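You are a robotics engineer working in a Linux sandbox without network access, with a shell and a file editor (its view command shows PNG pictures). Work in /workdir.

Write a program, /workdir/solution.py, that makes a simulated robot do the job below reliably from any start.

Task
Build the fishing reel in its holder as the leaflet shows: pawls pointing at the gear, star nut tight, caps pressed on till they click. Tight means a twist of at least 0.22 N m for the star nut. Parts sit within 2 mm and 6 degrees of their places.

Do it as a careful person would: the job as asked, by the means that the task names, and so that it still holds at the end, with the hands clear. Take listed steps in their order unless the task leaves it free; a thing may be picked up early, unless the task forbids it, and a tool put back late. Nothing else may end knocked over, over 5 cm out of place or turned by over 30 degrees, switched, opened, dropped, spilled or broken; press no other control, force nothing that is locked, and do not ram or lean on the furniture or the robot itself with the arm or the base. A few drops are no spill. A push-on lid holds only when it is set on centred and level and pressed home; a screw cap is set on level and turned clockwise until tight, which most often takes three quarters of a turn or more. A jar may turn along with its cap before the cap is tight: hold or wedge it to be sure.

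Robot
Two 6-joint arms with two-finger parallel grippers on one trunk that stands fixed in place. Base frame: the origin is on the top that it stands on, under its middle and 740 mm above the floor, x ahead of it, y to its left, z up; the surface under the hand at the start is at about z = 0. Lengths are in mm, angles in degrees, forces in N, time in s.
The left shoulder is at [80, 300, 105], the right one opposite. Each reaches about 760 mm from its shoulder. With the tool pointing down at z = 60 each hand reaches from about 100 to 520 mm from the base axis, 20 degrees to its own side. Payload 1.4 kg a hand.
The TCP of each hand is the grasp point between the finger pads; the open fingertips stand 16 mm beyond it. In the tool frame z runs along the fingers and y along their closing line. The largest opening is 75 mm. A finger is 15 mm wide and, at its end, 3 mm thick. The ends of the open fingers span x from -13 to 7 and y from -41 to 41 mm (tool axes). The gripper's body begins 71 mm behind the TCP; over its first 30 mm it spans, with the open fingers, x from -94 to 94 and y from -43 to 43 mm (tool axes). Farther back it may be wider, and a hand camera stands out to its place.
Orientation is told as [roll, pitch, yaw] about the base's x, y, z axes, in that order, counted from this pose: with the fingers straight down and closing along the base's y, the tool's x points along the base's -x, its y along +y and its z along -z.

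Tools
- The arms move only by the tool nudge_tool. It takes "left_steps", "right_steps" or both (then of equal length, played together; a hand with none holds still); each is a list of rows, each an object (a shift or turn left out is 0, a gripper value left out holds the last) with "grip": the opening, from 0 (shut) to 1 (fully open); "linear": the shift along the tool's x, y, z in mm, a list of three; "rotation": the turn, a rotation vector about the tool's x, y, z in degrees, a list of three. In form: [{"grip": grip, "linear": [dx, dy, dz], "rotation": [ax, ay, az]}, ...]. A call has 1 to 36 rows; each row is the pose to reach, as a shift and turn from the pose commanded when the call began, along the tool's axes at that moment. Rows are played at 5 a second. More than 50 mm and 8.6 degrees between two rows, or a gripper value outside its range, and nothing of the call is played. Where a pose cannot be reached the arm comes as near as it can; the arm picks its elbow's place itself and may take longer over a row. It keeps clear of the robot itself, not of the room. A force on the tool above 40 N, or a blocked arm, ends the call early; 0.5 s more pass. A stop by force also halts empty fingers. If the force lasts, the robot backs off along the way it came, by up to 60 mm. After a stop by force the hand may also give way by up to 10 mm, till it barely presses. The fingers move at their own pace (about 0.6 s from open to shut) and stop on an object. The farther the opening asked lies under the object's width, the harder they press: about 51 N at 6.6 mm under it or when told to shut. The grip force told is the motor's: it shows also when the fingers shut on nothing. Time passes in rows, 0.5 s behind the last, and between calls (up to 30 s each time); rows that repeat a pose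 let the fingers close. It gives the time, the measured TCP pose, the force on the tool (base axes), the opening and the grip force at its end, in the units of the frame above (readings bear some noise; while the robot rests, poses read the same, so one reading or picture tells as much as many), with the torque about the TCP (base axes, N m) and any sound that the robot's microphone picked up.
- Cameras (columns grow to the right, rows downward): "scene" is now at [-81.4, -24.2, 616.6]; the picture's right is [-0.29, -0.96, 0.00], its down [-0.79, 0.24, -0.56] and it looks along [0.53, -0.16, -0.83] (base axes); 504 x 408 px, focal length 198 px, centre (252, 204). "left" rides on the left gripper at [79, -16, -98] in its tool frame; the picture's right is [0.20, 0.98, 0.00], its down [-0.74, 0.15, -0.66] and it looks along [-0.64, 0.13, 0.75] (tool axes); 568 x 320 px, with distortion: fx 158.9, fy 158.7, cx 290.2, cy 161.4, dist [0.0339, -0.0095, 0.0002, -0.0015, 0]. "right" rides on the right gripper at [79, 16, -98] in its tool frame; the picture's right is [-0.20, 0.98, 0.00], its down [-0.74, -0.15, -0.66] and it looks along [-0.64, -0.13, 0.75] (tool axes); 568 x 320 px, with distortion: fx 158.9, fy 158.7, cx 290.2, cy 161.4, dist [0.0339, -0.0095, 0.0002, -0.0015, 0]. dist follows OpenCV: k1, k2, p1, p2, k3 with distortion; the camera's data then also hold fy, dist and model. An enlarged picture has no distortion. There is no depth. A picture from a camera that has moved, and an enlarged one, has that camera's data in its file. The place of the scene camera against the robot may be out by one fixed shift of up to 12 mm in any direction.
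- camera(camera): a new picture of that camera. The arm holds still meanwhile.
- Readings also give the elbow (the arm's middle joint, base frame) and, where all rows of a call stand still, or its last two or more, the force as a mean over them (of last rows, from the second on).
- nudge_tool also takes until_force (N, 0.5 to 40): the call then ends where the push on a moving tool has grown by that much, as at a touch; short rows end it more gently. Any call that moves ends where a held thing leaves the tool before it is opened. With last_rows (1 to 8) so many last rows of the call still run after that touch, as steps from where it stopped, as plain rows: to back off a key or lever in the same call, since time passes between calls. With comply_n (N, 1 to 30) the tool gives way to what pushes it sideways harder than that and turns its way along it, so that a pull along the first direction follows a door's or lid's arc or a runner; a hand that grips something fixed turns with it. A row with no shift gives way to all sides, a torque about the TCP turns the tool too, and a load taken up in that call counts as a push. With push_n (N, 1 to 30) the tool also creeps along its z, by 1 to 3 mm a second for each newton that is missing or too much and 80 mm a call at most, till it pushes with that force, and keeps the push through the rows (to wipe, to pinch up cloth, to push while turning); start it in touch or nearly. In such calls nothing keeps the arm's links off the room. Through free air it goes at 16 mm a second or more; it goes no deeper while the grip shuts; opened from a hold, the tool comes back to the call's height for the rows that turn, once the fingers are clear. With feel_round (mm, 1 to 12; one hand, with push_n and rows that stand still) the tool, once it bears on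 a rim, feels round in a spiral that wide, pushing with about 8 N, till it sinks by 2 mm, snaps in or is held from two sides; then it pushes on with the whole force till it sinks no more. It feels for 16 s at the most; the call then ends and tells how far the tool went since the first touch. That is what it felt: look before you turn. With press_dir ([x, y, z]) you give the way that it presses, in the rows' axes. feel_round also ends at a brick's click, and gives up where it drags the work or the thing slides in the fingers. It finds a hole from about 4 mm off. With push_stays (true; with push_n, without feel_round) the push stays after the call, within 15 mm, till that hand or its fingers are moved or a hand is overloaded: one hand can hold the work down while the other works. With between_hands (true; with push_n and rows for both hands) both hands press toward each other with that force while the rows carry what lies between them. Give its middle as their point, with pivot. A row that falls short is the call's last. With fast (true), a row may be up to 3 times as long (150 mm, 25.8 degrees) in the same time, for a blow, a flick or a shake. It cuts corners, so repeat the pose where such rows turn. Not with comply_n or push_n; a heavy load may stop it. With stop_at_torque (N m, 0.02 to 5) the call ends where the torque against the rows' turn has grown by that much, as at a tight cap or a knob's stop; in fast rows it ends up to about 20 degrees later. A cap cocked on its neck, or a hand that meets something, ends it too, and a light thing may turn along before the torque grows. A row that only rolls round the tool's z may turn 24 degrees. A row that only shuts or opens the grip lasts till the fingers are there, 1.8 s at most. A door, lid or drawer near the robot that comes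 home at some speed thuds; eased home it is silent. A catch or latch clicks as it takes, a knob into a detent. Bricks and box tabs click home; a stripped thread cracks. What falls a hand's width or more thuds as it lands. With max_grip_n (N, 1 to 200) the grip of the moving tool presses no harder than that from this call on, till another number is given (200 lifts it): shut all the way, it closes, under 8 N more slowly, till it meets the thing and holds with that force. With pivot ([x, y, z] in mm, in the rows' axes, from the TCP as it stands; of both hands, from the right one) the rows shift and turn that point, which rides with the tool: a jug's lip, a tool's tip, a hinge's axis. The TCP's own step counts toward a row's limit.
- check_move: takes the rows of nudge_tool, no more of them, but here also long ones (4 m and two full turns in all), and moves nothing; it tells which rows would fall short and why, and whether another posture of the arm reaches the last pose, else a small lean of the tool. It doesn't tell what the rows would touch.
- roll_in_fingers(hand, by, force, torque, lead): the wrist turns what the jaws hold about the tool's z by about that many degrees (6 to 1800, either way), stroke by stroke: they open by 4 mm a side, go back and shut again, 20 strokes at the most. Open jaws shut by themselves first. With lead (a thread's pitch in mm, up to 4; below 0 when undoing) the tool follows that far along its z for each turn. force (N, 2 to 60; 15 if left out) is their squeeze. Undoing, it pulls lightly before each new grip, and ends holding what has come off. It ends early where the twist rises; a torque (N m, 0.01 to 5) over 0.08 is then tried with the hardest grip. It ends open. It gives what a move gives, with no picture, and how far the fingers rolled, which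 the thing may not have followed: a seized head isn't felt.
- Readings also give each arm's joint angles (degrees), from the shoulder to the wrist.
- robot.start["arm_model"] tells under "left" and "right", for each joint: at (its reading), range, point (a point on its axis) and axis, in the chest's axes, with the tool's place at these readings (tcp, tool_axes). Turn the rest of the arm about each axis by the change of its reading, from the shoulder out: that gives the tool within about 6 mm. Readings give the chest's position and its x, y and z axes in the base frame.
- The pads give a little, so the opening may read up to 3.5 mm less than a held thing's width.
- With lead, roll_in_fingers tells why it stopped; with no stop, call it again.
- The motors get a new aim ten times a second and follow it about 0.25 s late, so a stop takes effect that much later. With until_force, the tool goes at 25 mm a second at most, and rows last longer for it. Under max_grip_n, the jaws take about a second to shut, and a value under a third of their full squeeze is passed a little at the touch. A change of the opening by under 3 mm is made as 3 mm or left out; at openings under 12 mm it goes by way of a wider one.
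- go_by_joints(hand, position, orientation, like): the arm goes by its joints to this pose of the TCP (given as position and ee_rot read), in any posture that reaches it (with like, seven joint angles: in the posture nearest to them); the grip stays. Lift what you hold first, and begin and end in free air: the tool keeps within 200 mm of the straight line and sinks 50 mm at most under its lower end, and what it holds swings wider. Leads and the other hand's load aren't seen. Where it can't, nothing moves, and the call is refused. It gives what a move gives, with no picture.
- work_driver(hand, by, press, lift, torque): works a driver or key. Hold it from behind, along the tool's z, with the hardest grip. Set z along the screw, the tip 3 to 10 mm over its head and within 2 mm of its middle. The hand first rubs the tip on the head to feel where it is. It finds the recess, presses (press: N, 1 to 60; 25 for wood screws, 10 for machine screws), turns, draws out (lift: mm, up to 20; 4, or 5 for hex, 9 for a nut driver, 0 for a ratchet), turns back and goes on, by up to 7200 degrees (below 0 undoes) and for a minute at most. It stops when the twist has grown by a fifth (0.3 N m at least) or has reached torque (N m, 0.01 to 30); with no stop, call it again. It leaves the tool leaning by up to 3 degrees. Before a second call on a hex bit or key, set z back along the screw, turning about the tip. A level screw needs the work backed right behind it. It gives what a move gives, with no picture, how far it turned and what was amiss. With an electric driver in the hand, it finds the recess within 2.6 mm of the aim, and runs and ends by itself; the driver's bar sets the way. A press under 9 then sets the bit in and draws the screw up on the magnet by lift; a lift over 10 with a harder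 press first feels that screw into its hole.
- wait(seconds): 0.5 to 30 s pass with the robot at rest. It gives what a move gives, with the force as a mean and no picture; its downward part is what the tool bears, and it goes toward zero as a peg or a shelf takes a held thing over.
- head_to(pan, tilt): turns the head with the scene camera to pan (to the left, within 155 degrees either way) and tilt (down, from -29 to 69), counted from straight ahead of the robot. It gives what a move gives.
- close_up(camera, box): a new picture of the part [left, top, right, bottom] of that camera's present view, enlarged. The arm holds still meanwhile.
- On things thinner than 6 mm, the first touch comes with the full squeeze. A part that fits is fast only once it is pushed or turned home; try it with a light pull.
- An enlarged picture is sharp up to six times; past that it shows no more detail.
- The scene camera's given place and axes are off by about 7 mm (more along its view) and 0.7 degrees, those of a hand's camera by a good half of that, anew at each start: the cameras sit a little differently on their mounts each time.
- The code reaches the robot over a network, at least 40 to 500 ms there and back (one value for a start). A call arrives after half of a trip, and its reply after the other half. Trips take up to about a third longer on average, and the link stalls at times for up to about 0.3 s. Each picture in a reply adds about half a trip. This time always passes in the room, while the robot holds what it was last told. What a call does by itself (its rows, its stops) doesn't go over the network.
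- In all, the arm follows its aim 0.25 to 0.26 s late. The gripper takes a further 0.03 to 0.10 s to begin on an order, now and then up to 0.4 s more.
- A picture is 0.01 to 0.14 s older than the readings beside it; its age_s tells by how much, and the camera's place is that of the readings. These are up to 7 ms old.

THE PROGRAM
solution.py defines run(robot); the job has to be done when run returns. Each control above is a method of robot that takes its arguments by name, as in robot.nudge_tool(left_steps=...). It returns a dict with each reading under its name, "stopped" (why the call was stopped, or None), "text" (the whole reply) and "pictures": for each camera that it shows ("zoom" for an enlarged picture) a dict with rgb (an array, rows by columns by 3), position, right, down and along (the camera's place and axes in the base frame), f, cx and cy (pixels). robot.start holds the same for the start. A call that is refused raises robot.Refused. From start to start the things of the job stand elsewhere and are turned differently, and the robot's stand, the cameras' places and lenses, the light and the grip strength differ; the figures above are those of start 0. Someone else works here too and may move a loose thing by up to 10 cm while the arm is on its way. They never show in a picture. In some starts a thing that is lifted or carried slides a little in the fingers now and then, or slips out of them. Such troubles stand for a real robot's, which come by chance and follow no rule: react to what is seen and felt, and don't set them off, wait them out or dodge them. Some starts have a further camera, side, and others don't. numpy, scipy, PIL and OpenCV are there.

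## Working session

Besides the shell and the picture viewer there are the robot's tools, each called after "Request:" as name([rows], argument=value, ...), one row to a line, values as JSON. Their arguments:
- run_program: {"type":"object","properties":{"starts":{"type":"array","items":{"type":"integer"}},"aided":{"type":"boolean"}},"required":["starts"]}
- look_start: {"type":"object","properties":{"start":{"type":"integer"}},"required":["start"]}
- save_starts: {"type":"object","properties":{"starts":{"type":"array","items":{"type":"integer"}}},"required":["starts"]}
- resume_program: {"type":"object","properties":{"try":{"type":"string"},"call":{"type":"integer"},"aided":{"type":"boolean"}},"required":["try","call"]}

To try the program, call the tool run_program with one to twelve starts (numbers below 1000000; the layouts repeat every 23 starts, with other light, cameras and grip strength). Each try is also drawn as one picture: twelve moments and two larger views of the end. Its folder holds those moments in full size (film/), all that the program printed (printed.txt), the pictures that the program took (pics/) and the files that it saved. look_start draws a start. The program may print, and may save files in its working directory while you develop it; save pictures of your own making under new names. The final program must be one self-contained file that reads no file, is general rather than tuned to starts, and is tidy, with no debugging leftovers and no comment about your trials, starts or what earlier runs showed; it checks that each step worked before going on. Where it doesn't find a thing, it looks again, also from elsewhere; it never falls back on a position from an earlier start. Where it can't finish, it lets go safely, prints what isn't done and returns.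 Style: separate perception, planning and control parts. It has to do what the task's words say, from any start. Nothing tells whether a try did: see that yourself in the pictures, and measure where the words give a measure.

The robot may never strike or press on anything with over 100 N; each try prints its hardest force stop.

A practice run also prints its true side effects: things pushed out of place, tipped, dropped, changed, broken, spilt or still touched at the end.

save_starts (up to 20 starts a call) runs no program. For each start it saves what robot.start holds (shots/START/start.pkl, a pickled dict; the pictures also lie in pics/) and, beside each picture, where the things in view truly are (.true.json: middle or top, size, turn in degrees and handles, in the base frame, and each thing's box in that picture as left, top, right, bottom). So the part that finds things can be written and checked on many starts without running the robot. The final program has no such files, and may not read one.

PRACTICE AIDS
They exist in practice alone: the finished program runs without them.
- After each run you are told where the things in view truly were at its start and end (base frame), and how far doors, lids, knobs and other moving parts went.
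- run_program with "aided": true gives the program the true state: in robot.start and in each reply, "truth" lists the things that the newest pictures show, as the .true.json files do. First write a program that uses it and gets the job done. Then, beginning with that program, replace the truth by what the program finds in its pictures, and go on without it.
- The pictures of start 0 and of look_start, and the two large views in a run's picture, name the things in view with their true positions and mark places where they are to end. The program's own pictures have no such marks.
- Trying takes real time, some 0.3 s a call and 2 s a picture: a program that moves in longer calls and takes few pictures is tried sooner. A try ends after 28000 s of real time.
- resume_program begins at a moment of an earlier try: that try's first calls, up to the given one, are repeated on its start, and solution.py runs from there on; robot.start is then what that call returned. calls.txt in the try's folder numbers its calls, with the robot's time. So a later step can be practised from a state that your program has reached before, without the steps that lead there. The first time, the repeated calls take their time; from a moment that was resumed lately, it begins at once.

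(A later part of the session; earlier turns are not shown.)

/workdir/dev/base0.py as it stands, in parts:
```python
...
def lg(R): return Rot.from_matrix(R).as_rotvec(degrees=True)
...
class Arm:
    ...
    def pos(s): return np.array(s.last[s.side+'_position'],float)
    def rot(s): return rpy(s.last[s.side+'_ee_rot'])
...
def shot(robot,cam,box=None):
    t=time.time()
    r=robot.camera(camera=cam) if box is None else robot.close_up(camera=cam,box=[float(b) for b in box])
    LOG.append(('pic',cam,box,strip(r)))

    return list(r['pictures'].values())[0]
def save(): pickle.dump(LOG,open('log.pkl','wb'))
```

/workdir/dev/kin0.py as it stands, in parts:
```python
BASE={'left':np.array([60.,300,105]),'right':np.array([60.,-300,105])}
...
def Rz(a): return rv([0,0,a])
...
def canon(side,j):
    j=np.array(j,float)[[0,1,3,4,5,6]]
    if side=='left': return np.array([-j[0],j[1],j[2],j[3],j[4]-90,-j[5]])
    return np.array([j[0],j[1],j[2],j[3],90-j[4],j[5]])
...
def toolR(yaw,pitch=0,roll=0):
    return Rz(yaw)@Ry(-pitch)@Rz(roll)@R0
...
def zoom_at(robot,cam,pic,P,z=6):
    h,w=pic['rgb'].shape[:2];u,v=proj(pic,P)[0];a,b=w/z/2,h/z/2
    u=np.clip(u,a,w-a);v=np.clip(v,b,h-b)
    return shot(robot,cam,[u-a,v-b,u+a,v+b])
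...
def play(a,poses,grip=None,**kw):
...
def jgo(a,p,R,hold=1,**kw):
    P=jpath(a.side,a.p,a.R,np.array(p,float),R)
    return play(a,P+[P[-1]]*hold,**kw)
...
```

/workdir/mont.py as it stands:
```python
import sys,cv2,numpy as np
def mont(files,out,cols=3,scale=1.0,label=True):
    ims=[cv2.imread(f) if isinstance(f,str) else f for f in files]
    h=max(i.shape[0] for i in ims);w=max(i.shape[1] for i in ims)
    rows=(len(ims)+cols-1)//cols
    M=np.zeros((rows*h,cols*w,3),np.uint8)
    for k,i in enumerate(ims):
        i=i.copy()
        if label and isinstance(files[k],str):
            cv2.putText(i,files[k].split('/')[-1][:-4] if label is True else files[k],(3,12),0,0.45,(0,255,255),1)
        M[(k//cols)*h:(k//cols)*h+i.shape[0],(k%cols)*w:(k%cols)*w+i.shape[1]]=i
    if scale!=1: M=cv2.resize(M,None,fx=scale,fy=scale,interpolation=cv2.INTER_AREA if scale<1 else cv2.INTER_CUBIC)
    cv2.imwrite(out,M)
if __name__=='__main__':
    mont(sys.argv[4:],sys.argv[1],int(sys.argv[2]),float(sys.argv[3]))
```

View /workdir/v/a.png

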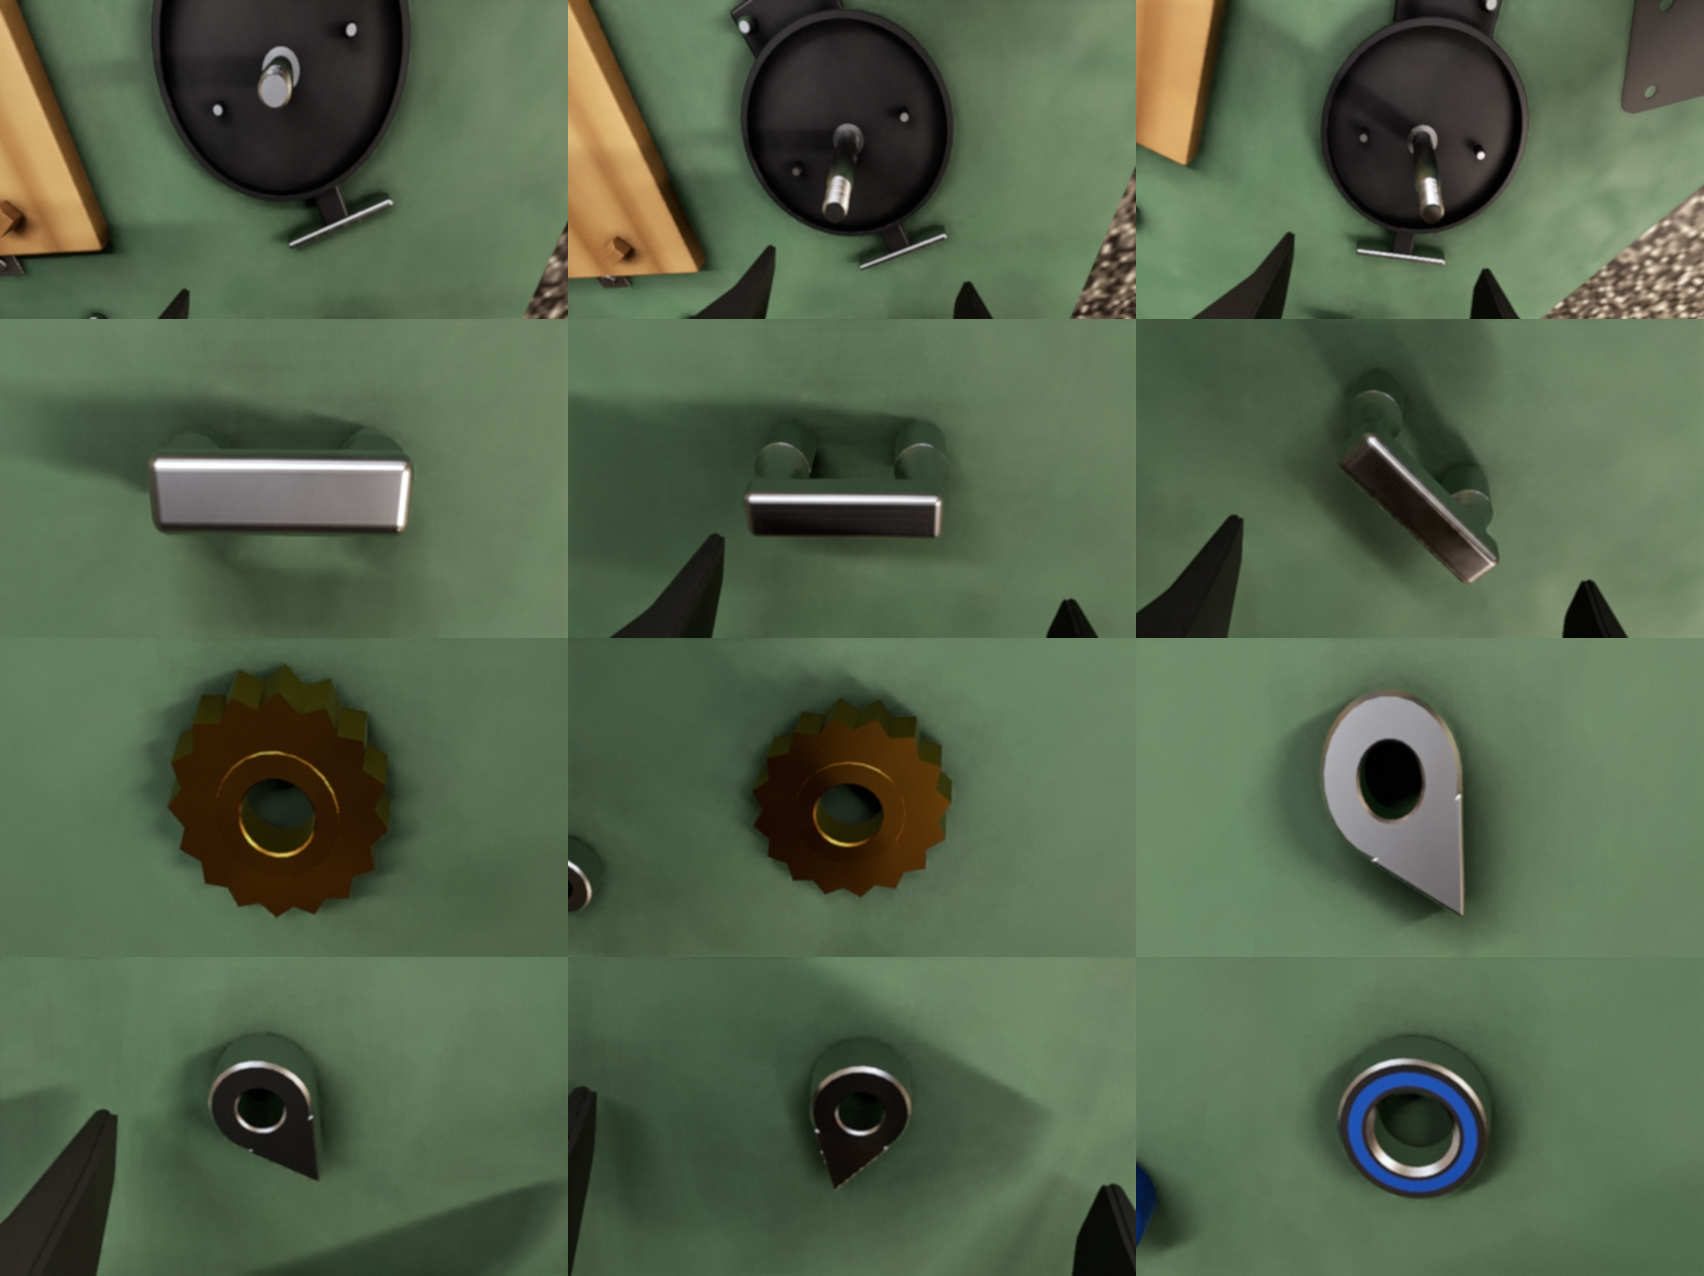

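View /workdir/v/b.png

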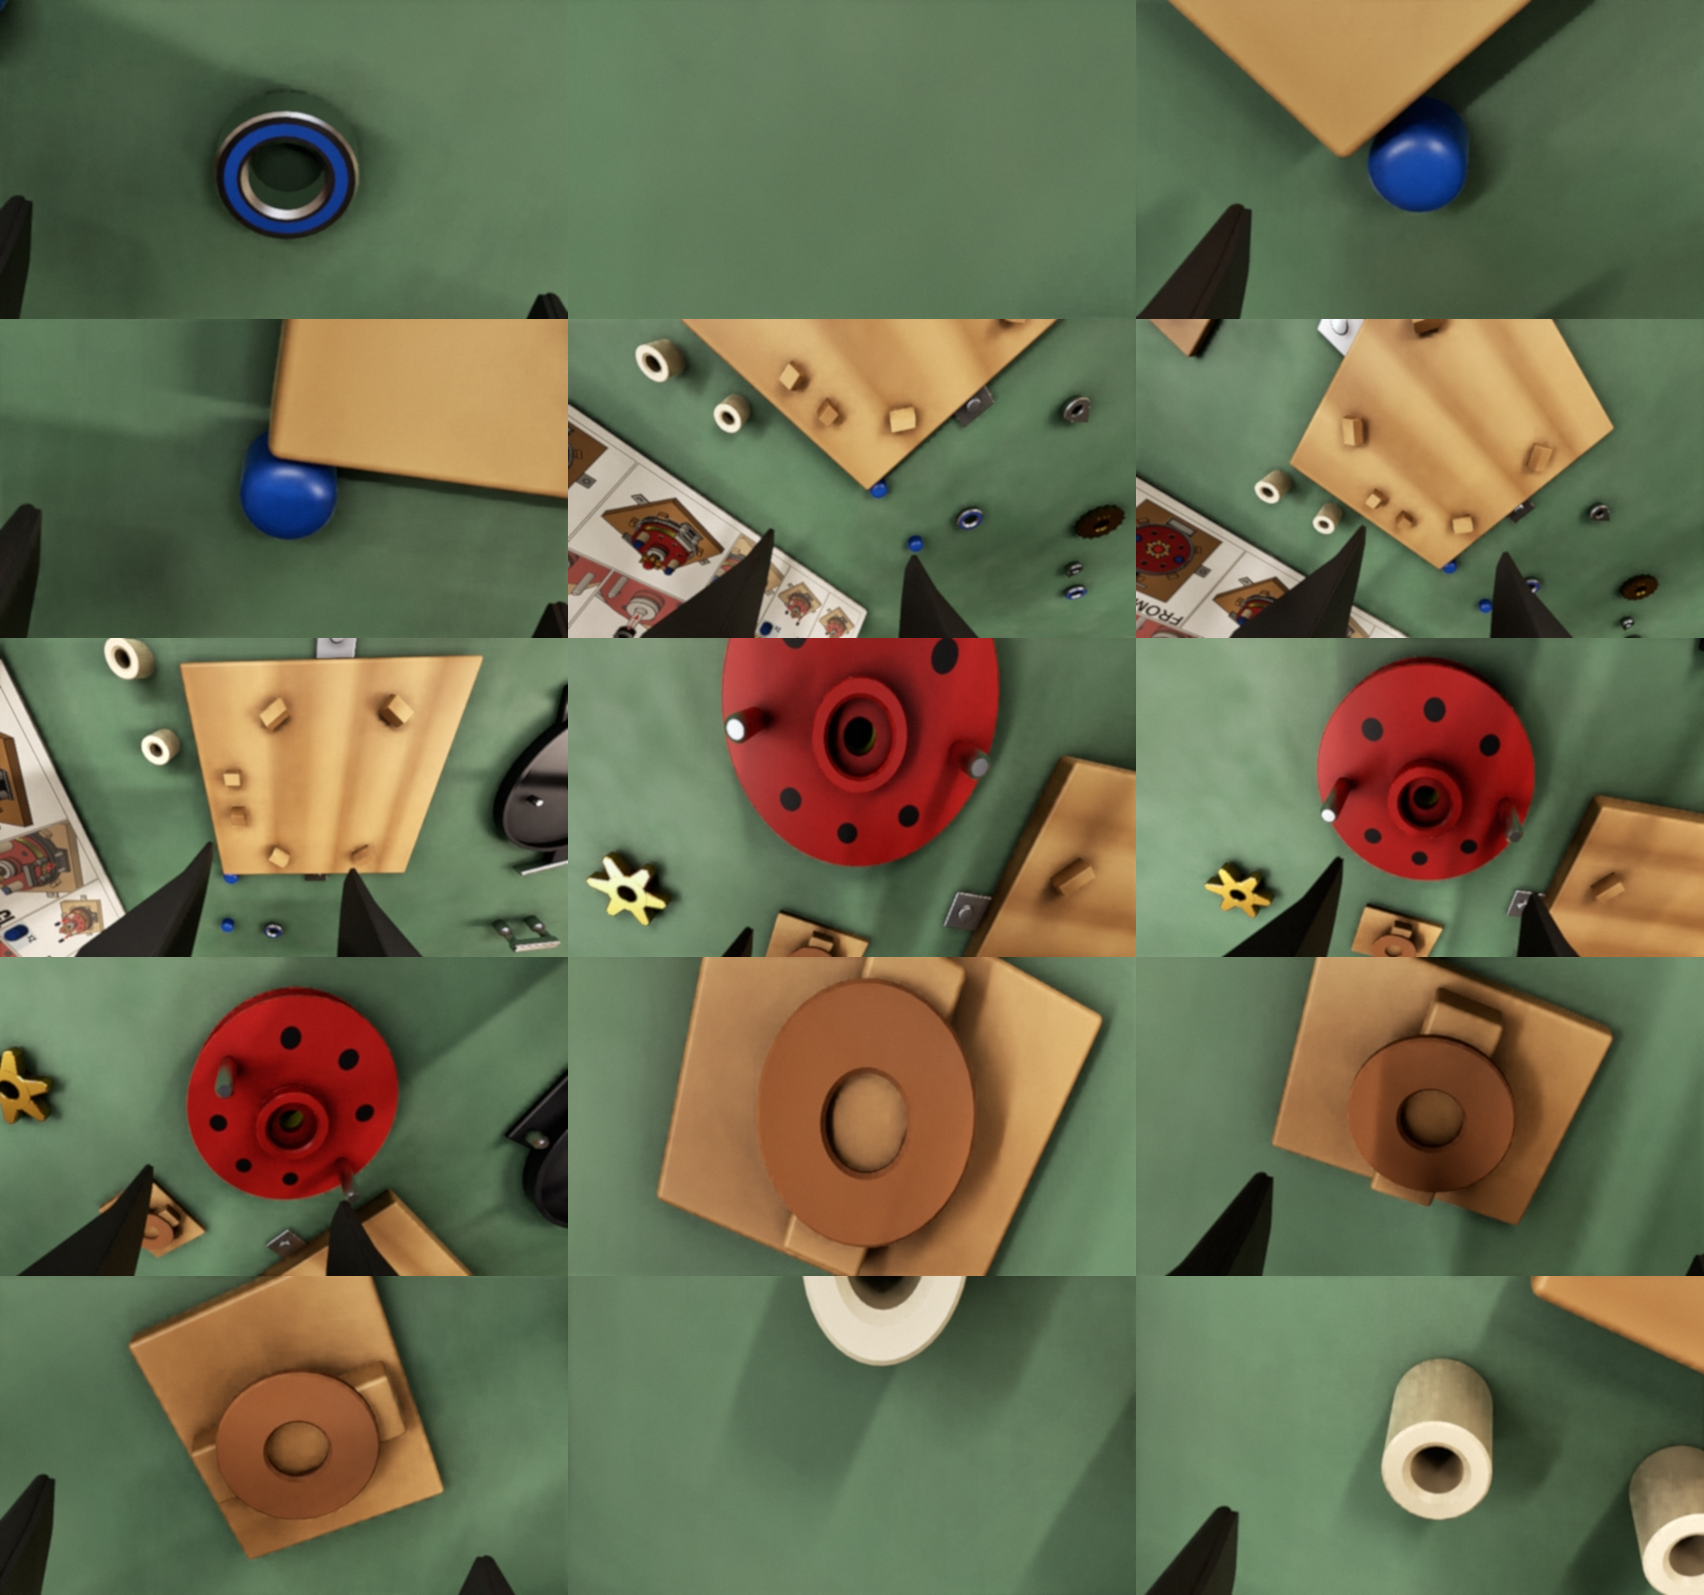

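View /workdir/v/c.png

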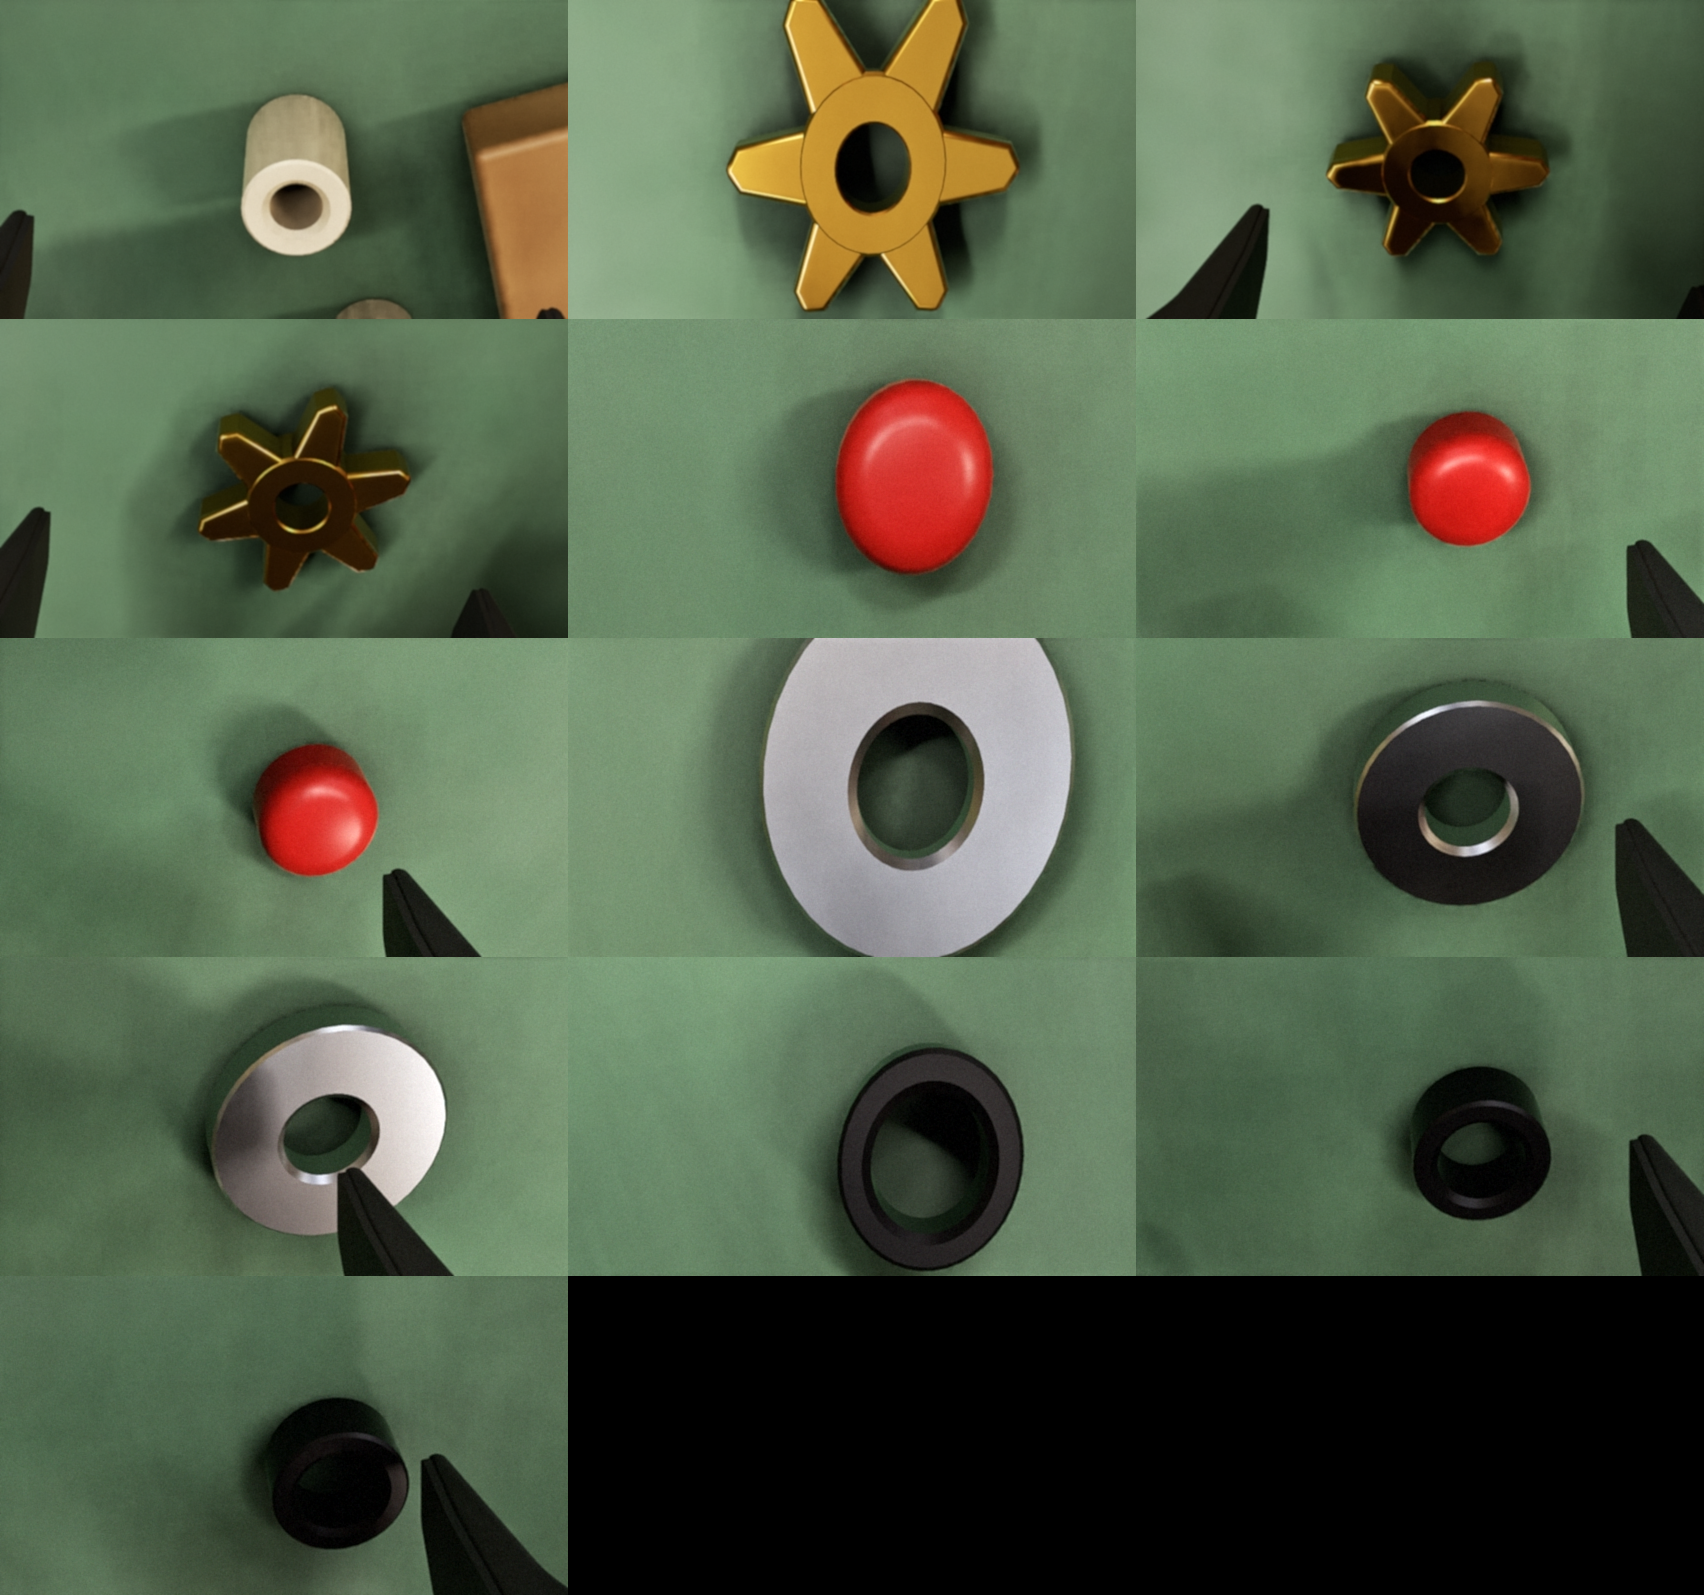

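```bash
cd /workdir
cat > sfm.py <<'EOF'
import sys,itertools
exec(open('dev/base0.py').read());exec(open('dev/kin0.py').read())
from scipy.optimize import least_squares
from scipy.sparse import lil_matrix
def load(run):
    L=pickle.load(open(run+'/log.pkl','rb'));V=[];last=None
    for e in L:
        if e[0]=='go': last=e
        if e[0]=='pic' and e[2] is None and e[1] in('left','right'):
            V.append(dict(side=e[1],pic=e[-1]['pictures'][e[1]],rd=last[-1],cmd=(last[2],last[3]),zooms=[]))
        if e[0]=='pic' and e[2] is not None and e[1] in('left','right'): V[-1]['zooms'].append(e[-1]['pictures']['zoom'])
    return V
def camR(p):
    U,_,W=np.linalg.svd(np.array([p['right'],p['down'],p['along']]).T);return U@W
def main(run):
    V=load(run);sift=cv2.SIFT_create(2500,contrastThreshold=0.012)
    for v in V:
        p=v['pic'];g=cv2.cvtColor(p['rgb'],cv2.COLOR_RGB2GRAY)
        m=np.full(g.shape,255,np.uint8);cv2.fillPoly(m,[np.array([[160,260],[235,135],[262,135],[262,225],[315,225],[315,130],[345,130],[435,210],[420,320],[190,320]])],0)
        if v['side']=='left': cv2.fillPoly(m,[np.array([[115,235],[228,135],[255,135],[232,250],[318,250],[320,140],[345,140],[428,262],[385,320],[140,320]])],0)
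        k,d=sift.detectAndCompute(g,m);d=np.sqrt(d/d.sum(1,keepdims=True))
        K=np.array([[p['f'],0,p['cx']],[0,p['fy'],p['cy']],[0,0,1]])
        pts=np.array([x.pt for x in k])-0.25+0.5
        v['n']=cv2.undistortPointsIter(pts[:,None],K,np.array(p['dist']),None,None,(3,30,1e-9))[:,0];v['d']=d
        v['R']=camR(p);v['c']=np.array(p['position'])
        b=np.c_[v['n'],np.ones(len(k))];v['b']=b/np.linalg.norm(b,axis=1,keepdims=True)
    par={}
    def find(a):
        while par.setdefault(a,a)!=a: a=par[a]
        return a
    for i,j in itertools.combinations(range(len(V)),2):
        a,b=V[i],V[j];S=a['d']@b['d'].T
        ra=a['b']@a['R'].T;rb=b['b']@b['R'].T;t=b['c']-a['c'];t/=np.linalg.norm(t)
        na=np.cross(t,ra);na/=np.linalg.norm(na,axis=1,keepdims=True)
        S[np.abs(na@rb.T)>0.12]=0
        m=S.argmax(1);D=np.sqrt(np.maximum(2-2*np.sort(S,1)[:,-2:],0))
        g=np.where((D[:,1]<0.7*D[:,0])&(S.argmax(0)[m]==np.arange(len(m))))[0]
        if len(g)<20: continue
        E,inl=cv2.findEssentialMat(a['n'][g],b['n'][m[g]],np.eye(3),cv2.USAC_MAGSAC,0.999,0.004)
        if E is None or inl.sum()<15: continue
        for x in g[inl.ravel()>0]: par[find((i,x))]=find((j,m[x]))
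    T={}
    for a in list(par): T.setdefault(find(a),[]).append(a)
    T=[t for t in T.values() if len({x[0] for x in t})==len(t) and len(t)>=3]
    def tri(t,Rs,cs):
        A=np.zeros((3,3));y=np.zeros(3)
        for i,x in t:
            r=Rs[i]@V[i]['b'][x];M=np.eye(3)-np.outer(r,r);A+=M;y+=M@cs[i]
        return np.linalg.solve(A+1e-7*np.eye(3),y)
    Rs=np.array([v['R'] for v in V]);cs=np.array([v['c'] for v in V]);R0s=Rs.copy();c0=cs.copy()
    for thr in (0.15,0.03,0.012,0.006):
        X=np.array([tri(t,Rs,cs) for t in T])
        keep=[k for k,t in enumerate(T) if np.linalg.norm(X[k])<4000 and all(np.linalg.norm((X[k]-cs[i])/np.linalg.norm(X[k]-cs[i])-Rs[i]@V[i]['b'][x])<thr and np.linalg.norm(X[k]-cs[i])>60 for i,x in t)]
        TT=[T[k] for k in keep];X=X[keep]
        ci=np.array([i for t in TT for i,x in t]);pi=np.array([k for k,t in enumerate(TT) for _ in t]);B=np.array([V[i]['b'][x] for t in TT for i,x in t])
        n=len(V)
        for it in range(12):
            d=X[pi]-cs[ci];r=np.linalg.norm(d,axis=1);u=d/r[:,None];bw=np.einsum('nij,nj->ni',Rs[ci],B)
            e=(u-bw)/0.002;w=1/(1+(e**2).sum(1)/(max(1,thr/0.002/6/(1+it))**2))
            P=(np.eye(3)-u[:,:,None]*u[:,None,:])/r[:,None,None]/0.002
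            sk=np.zeros((len(ci),3,3));sk[:,0,1]=-bw[:,2];sk[:,0,2]=bw[:,1];sk[:,1,2]=-bw[:,0];sk=sk-sk.transpose(0,2,1)
            Jc=np.concatenate([-P,sk/0.002],2)
            Hpp=np.zeros((len(X),3,3));np.add.at(Hpp,pi,w[:,None,None]*P@P);Hpp+=np.eye(3)*1e-5
            gp=np.zeros((len(X),3));np.add.at(gp,pi,w[:,None]*np.einsum('nij,ni->nj',P,e))
            W=np.zeros((len(X),n,6,3));W[pi,ci]=w[:,None,None]*Jc.transpose(0,2,1)@P;W=W.reshape(len(X),6*n,3)
            Hc=np.zeros((n,6,6));np.add.at(Hc,ci,w[:,None,None]*Jc.transpose(0,2,1)@Jc)
            gc=np.zeros((n,6));np.add.at(gc,ci,w[:,None]*np.einsum('nij,ni->nj',Jc,e))
            pw=np.array([1/6.]*3+[1/0.05]*3)**2
            Hc+=np.diag(pw);gc+=pw*np.c_[cs-c0,Rot.from_matrix(Rs@R0s.transpose(0,2,1)).as_rotvec()]
            from scipy.linalg import block_diag
            Hi=np.linalg.inv(Hpp);WH=W@Hi
            S=block_diag(*Hc)-WH.transpose(1,0,2).reshape(6*n,-1)@W.transpose(1,0,2).reshape(6*n,-1).T
            dc=-np.linalg.solve(S,gc.ravel()-np.einsum('pij,pj->i',WH,gp))
            X=X-np.einsum('pij,pj->pi',Hi,gp+np.einsum('pij,i->pj',W,dc));dc=dc.reshape(n,6)
            cs=cs+dc[:,:3];Rs=Rot.from_rotvec(dc[:,3:]).as_matrix()@Rs
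        print(thr,len(TT),len(ci),np.median(np.linalg.norm(e,axis=1)))
    tab=X[(np.abs(X[:,2])<12)&(np.linalg.norm(X[:,:2]-[300,100],axis=1)<600)]
    for s in (5,2,1,1):
        A=np.c_[tab[:,:2],np.ones(len(tab))];w=np.ones(len(tab)) if s==5 else 1/(1+(res/s)**2)
        co=np.linalg.lstsq(A*w[:,None],tab[:,2]*w,rcond=None)[0];res=tab[:,2]-A@co
    print('table plane',np.degrees(co[:2]),co[2],len(tab),np.median(np.abs(res)))
    Q=Rot.from_rotvec([-co[1],co[0],0]).as_matrix();o=np.array([300,100,0.]);o2=o+[0,0,co@[300,100,1]]
    cs=(cs-o2)@Q.T+o;Rs=Q@Rs
    for i,v in enumerate(V):
        v['Rt']=Rs[i];v['ct']=cs[i];s=v['side'];q=canon(s,v['rd'][s+'_joint angles']);Z=Rz(q[0]);v['nobs']=(ci==i).sum()
        p=np.array(v['rd'][s+'_position']);D=Rs[i]@R0s[i].T;pt=cs[i]+D@(p-c0[i])
        print(i,s[0],v['nobs'],np.round(q).astype(int),'dcam',np.round(Z.T@(cs[i]-c0[i]),1),'dtcp',np.round(Z.T@(pt-p),1),'rot',np.round(Z.T@lg(D),1))
        for k in('d','n','b'): del v[k]
    pickle.dump(V,open(run+'/sfm.pkl','wb'))
if __name__=='__main__': main(sys.argv[1])
EOF
time python3 sfm.py runs/007_start19
```

```text
0.15 1031 3749 0.16130957806852436
0.03 1026 3725 0.15829038068566267
0.012 1023 3716 0.15826691855189223
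0.006 1020 3706 0.1582940389288775
table plane [-0.15287973 -0.55201658] 7.350582121197321 26 3.0209682700173417
0 l 672 [ 32   3 100  77   0   3] dcam [-0.  -1.6 -3.3] dtcp [ 1.6 -1.5 -2. ] rot [-0.2 -1.   0.3]
1 l 656 [ 32 -10 112  78   0   3] dcam [ 0.1 -0.9 -3.3] dtcp [ 1.9 -0.9 -1.7] rot [-0.1 -1.1  0.2]
2 l 131 [ 33 -10 112  78   0 -29] dcam [-1.9 -1.6 -1.5] dtcp [ 0.3 -1.7 -0.2] rot [-0.2 -1.3  0.1]
3 l 630 [46 40 61 78  0  2] dcam [-1.2 -2.1 -2.3] dtcp [ 0.1 -2.3 -1.1] rot [-0.4 -0.9  0.3]
4 l 625 [47 27 84 70  0  2] dcam [-1.2 -2.2 -1.9] dtcp [ 0.2 -2.6 -0.8] rot [-0.4 -0.9  0.2]
5 l 0 [ 50  24  89  69   0 -41] dcam [-1.5 -0.7 -2. ] dtcp [-0.6 -0.3 -1.3] rot [ 0.2 -0.5 -0. ]
6 l 0 [21 57 30 73 -1  2] dcam [-0.8 -1.1 -2. ] dtcp [-0.4 -0.6 -1.2] rot [ 0.5 -0.3 -0. ]
7 l 22 [ 23  61  29  79  -2 -47] dcam [-2.6 -3.9 -0.2] dtcp [-1.5 -3.9  0.6] rot [-0.1 -0.8  0.1]
8 l 16 [14 53 47 79  0  2] dcam [ 1.2 -2.1 -3.2] dtcp [ 2.2 -0.5 -2.1] rot [ 0.6 -0.7  0.4]
9 l 31 [14 37 77 66  0  2] dcam [ 0.7  1.2 -2.9] dtcp [ 1.4  1.7 -2.3] rot [ 0.1 -0.4  0.2]
10 l 34 [ 17  34  83  64   0 -43] dcam [-6.9  0.3 -1.4] dtcp [-5.5  0.3 -0.8] rot [-0.  -0.9  0. ]
11 l 24 [ 6 54 40 77 -1  1] dcam [ 0.9 -1.3 -3.5] dtcp [ 0.9  0.1 -3.2] rot [ 0.5 -0.1  0.4]
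12 l 26 [  8  56  40  83   0 -46] dcam [-1.1 -0.2 -3.3] dtcp [-0.1 -0.  -2.7] rot [ 0.  -0.7  0.1]
13 l 32 [-6 57 28 75 -1  2] dcam [-1.6 -0.3 -6.4] dtcp [-1.5  0.8 -6. ] rot [ 0.4 -0.2  0.3]
14 l 32 [-6 52 47 81  0  2] dcam [-0.6 -0.8 -7.2] dtcp [ 0.3  0.8 -6.2] rot [ 0.4 -0.7  0.8]
15 l 8 [ -4  46  58  77   0 -45] dcam [-1.6 -2.8 -4.4] dtcp [-1.3 -2.5 -4. ] rot [ 0.2 -0.2  0.1]
16 l 92 [-13  37  53  84   0   2] dcam [ 1.8 -2.1 -3.9] dtcp [ 1.7 -0.  -3.7] rot [ 0.7 -0.1  0.6]
17 l 60 [-13  24  76  80   0   2] dcam [ 1.2 -2.7 -1.7] dtcp [ 1.1 -0.7 -1.5] rot [ 0.7 -0.   0.6]
18 l 202 [ -9  22  80  79   0 -41] dcam [ 2.  -2.9 -6.3] dtcp [ 2.9 -2.2 -5.4] rot [ 0.3 -0.7  0.2]
19 l 33 [-45   3 107  70   0   2] dcam [-0.5 -2.1 -2.7] dtcp [-0.9 -1.  -2.8] rot [0.2 0.1 0.5]
20 l 23 [-44 -10 119  70   0   3] dcam [-0.4 -4.5 -5.7] dtcp [ 0.3 -3.5 -5. ] rot [ 0.2 -0.5  0.5]
21 l 0 [-44  -9 118  71   0 -30] dcam [ 0.9 -1.7 -5.6] dtcp [ 0.5 -0.8 -5.4] rot [ 0.5  0.3 -0. ]
22 l 40 [-46  32  76  72   0   2] dcam [ 0.8 -0.1 -5.9] dtcp [ 0.   0.9 -6.4] rot [0.2 0.4 0.5]
23 l 49 [-45  19  96  66   0   2] dcam [-0.6 -1.6 -4.2] dtcp [-1.4 -0.6 -4.7] rot [0.3 0.4 0.4]
24 l 0 [-42  17  98  65   0 -40] dcam [ 0.7 -1.4 -6.3] dtcp [ 0.3 -0.5 -6. ] rot [0.5 0.3 0. ]
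25 l 91 [-31  49  41  78   0   2] dcam [ 1.5 -1.8 -7.9] dtcp [ 0.9 -1.1 -8.5] rot [0.4 0.4 0.1]
26 l 40 [-31  39  66  76   0   2] dcam [ 1.1 -1.2 -6. ] dtcp [ 0.5 -0.4 -6.3] rot [0.3 0.3 0.2]
27 l 46 [-28  35  72  73   0 -44] dcam [ 1.8 -1.7 -7.1] dtcp [ 1.9 -1.3 -6.8] rot [ 0.3  0.1 -0.2]
28 l 17 [-68  32  79  69   0   2] dcam [ 0.8 -1.  -6.6] dtcp [-1.4 -0.2 -8.3] rot [0.2 1.2 0.3]
29 l 12 [-67  19  99  62   0   2] dcam [-1.  -1.4 -6.1] dtcp [-2.6 -0.9 -7.2] rot [ 0.4  0.9 -0.1]
30 l 0 [-64  17 102  61   0 -40] dcam [ 1.1 -0.9 -6.8] dtcp [ 0.3 -0.3 -6.8] rot [0.4 0.4 0. ]
31 r 3 [39 35 73 70  0 -2] dcam [-1.9 -0.4 -6.7] dtcp [-1.3 -0.8 -6.2] rot [ 0.2 -0.4 -0.5]
32 r 20 [39 23 93 64  0 -2] dcam [-1.1  0.2 -8.3] dtcp [-0.2  0.1 -7.6] rot [ 0.1 -0.5 -0.2]
33 r 0 [ 44  24  92  64   0 -44] dcam [-1.2 -0.7 -8.1] dtcp [-0.4 -0.2 -7.3] rot [ 0.3 -0.5 -0. ]
34 r 19 [ 34  19 101  59   0  -3] dcam [-0.6 -1.3 -8.3] dtcp [-0.1 -0.8 -7.9] rot [ 0.4 -0.4 -0.1]
35 r 17 [ 34   8 116  56   0  -3] dcam [-1.  -1.8 -8.9] dtcp [-0.7 -0.9 -8.8] rot [ 0.6 -0.2 -0.1]
36 r 3 [ 38  10 114  56   0 -41] dcam [-0.6 -0.8 -9.2] dtcp [-0.1  0.1 -8.5] rot [ 0.3 -0.4  0.3]
37 r 0 [ 79  14 108  57   0  -3] dcam [-1.3  0.1 -8.1] dtcp [-0.3  0.  -7.3] rot [-0.  -0.6  0. ]
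38 r 0 [ 79   3 122  55   0  -3] dcam [-1.3  0.1 -8.7] dtcp [-0.3  0.  -7.9] rot [-0.  -0.6 -0. ]
39 r 0 [ 80   3 122  55   0 -21] dcam [-1.3  0.1 -8.6] dtcp [-0.3  0.  -7.8] rot [-0.1 -0.6  0. ]
real	0m6.783s
user	0m10.391s
sys	0m0.800s
```

```bash
cd /workdir; cat > rect.py <<'EOF'
import json,cv2,numpy as np
def loadpic(f):
    p={k:(np.array(v) if isinstance(v,list) else v) for k,v in json.load(open(f[:-4]+'.json')).items()}
    p['rgb']=cv2.imread(f)[:,:,::-1].copy();return p
def back(p,uv,z):
    uv=np.atleast_2d(uv);r=np.outer((uv[:,0]-p['cx'])/p['f'],p['right'])+np.outer((uv[:,1]-p['cy'])/p['f'],p['down'])+p['along']
    return p['position']+r*((z-p['position'][2])/r[:,2])[:,None]
def rectify(p,c,z,half,yaw=0,n=600,grid=10,gain=1):
    s=np.linspace(-half,half,n+1)[:-1];X,Y=np.meshgrid(s,-s);a=np.radians(yaw)
    P=np.stack([c[0]+X*np.cos(a)-Y*np.sin(a),c[1]+X*np.sin(a)+Y*np.cos(a),X*0+z],-1)-p['position']
    w=P@p['along'];u=p['f']*(P@p['right'])/w+p['cx']-.5;v=p['f']*(P@p['down'])/w+p['cy']-.5
    im=cv2.remap(p['rgb'][:,:,::-1].copy(),u.astype('f4'),v.astype('f4'),cv2.INTER_CUBIC)
    im=(255*(im/255.)**(1/gain)).astype('u1')
    if grid:
        for g in np.arange(-(half//grid)*grid,half+1e-6,grid):
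            k=int(round((g+half)/2/half*n))
            for m in np.arange(-(half//grid)*grid,half+1e-6,grid):
                cv2.circle(im,(k,int(round((m+half)/2/half*n))),2 if (g%(5*grid)==0 and m%(5*grid)==0) else 1,(255,255,0),-1)
    return im
EOF
python3 - <<'EOF'
from rect import *
from mont import mont
p=loadpic('runs/004_start0/pics/006_zoom.png')
for z in (16,20):
    C=back(p,[(222,70),(459,160),(357,340),(103,225)],z);print(np.linalg.norm(C-np.roll(C,1,0),axis=1),C.mean(0))
print(back(p,[(357,352)],0),back(p,[(357,340)],20),back(p,[(357,340)],16))
c=C.mean(0);d=C[0]-C[1];yaw=np.degrees(np.arctan2(d[1],d[0]))-90;print(yaw)
q=loadpic('runs/004_start0/pics/007_zoom.png')
c2=back(q,[(236,206)],4)[0];print(c2)
mont([rectify(p,c,20,100,yaw,700),rectify(q,c2,4,100,140,700,gain=2)],'v/a.png',2)
EOF
```

```text
[154.61008437 174.16989636 158.39688532 175.77606333] [ 402.2970002  -206.54080589   16.        ]
[153.58038018 173.00992369 157.34196101 174.60539358] [ 399.07557496 -205.3264149    20.        ]
[[ 285.0150652  -213.70278057    0.        ]] [[ 280.95001188 -210.44239895   20.        ]] [[ 283.37944541 -211.69109086   16.        ]]
-45.197521579948585
[191.76678846 -74.58543857   4.        ]
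```

View /workdir/v/a.png

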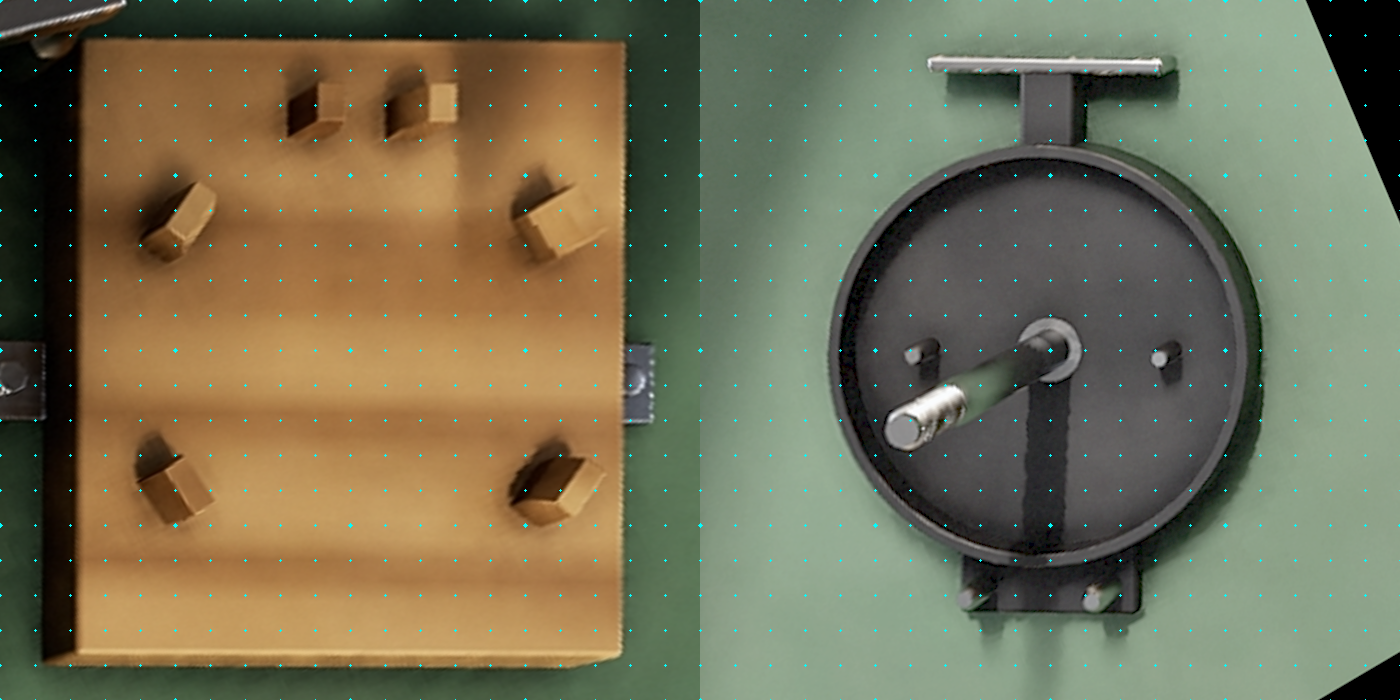

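```bash
cd /workdir; cat > exp/e4.py <<'EOF'
def run(robot):
    a=Arm(robot,'right');az=-25;d=Rz(az)@np.array([1.,0,0])
    pic=shot(robot,'scene')
    for r,pitch,roll,grip,z0 in [(400,0,0,0,40),(450,30,0,0.5,40),(500,45,0,0.5,45),(520,60,0,0.5,70),(520,75,0,0.5,100),(520,45,90,0,45),(520,60,90,0,50),(520,75,90,0,60),(520,90,90,0,80),(520,75,115,0,80),(520,60,60,0,70),(520,75,-90,0,60),(520,60,90,0.5,70),(520,60,90,1,100)]:
        R=toolR(az,pitch,roll);P=BASE['right']+r*d+R[:,0]*44*(abs(roll)>0)*np.array([1,1,0])
        P[2]=130;jgo(a,P,R,grip=grip)
        P[2]=z0;jgo(a,P,R,hold=2)
        out=[];e0=a.pos()[2]-a.p[2]
        for k in range(20):
            play(a,[(a.p-[0,0,6],R)]*2)
            out.append((round(a.p[2]),a.pos()[2],a.last['right_force'][2]))
            if a.pos()[2]-a.p[2]-e0>11 or a.last['stopped']: break
        print(r,pitch,roll,grip,[tuple(map(float,o)) for o in out[-4:]],'rot err',np.round(Rz(-az)@lg(a.rot()@R.T),1),a.last['right_finger_gap'])
        zoom_at(robot,'scene',pic,a.pos()-a.R[:,2]*60,3)
        P=a.p.copy();P[2]=130;jgo(a,P,R,hold=0)
    save()
EOF
cat dev/base0.py dev/kin0.py exp/e4.py > solution.py
```

```text
(no output)
```

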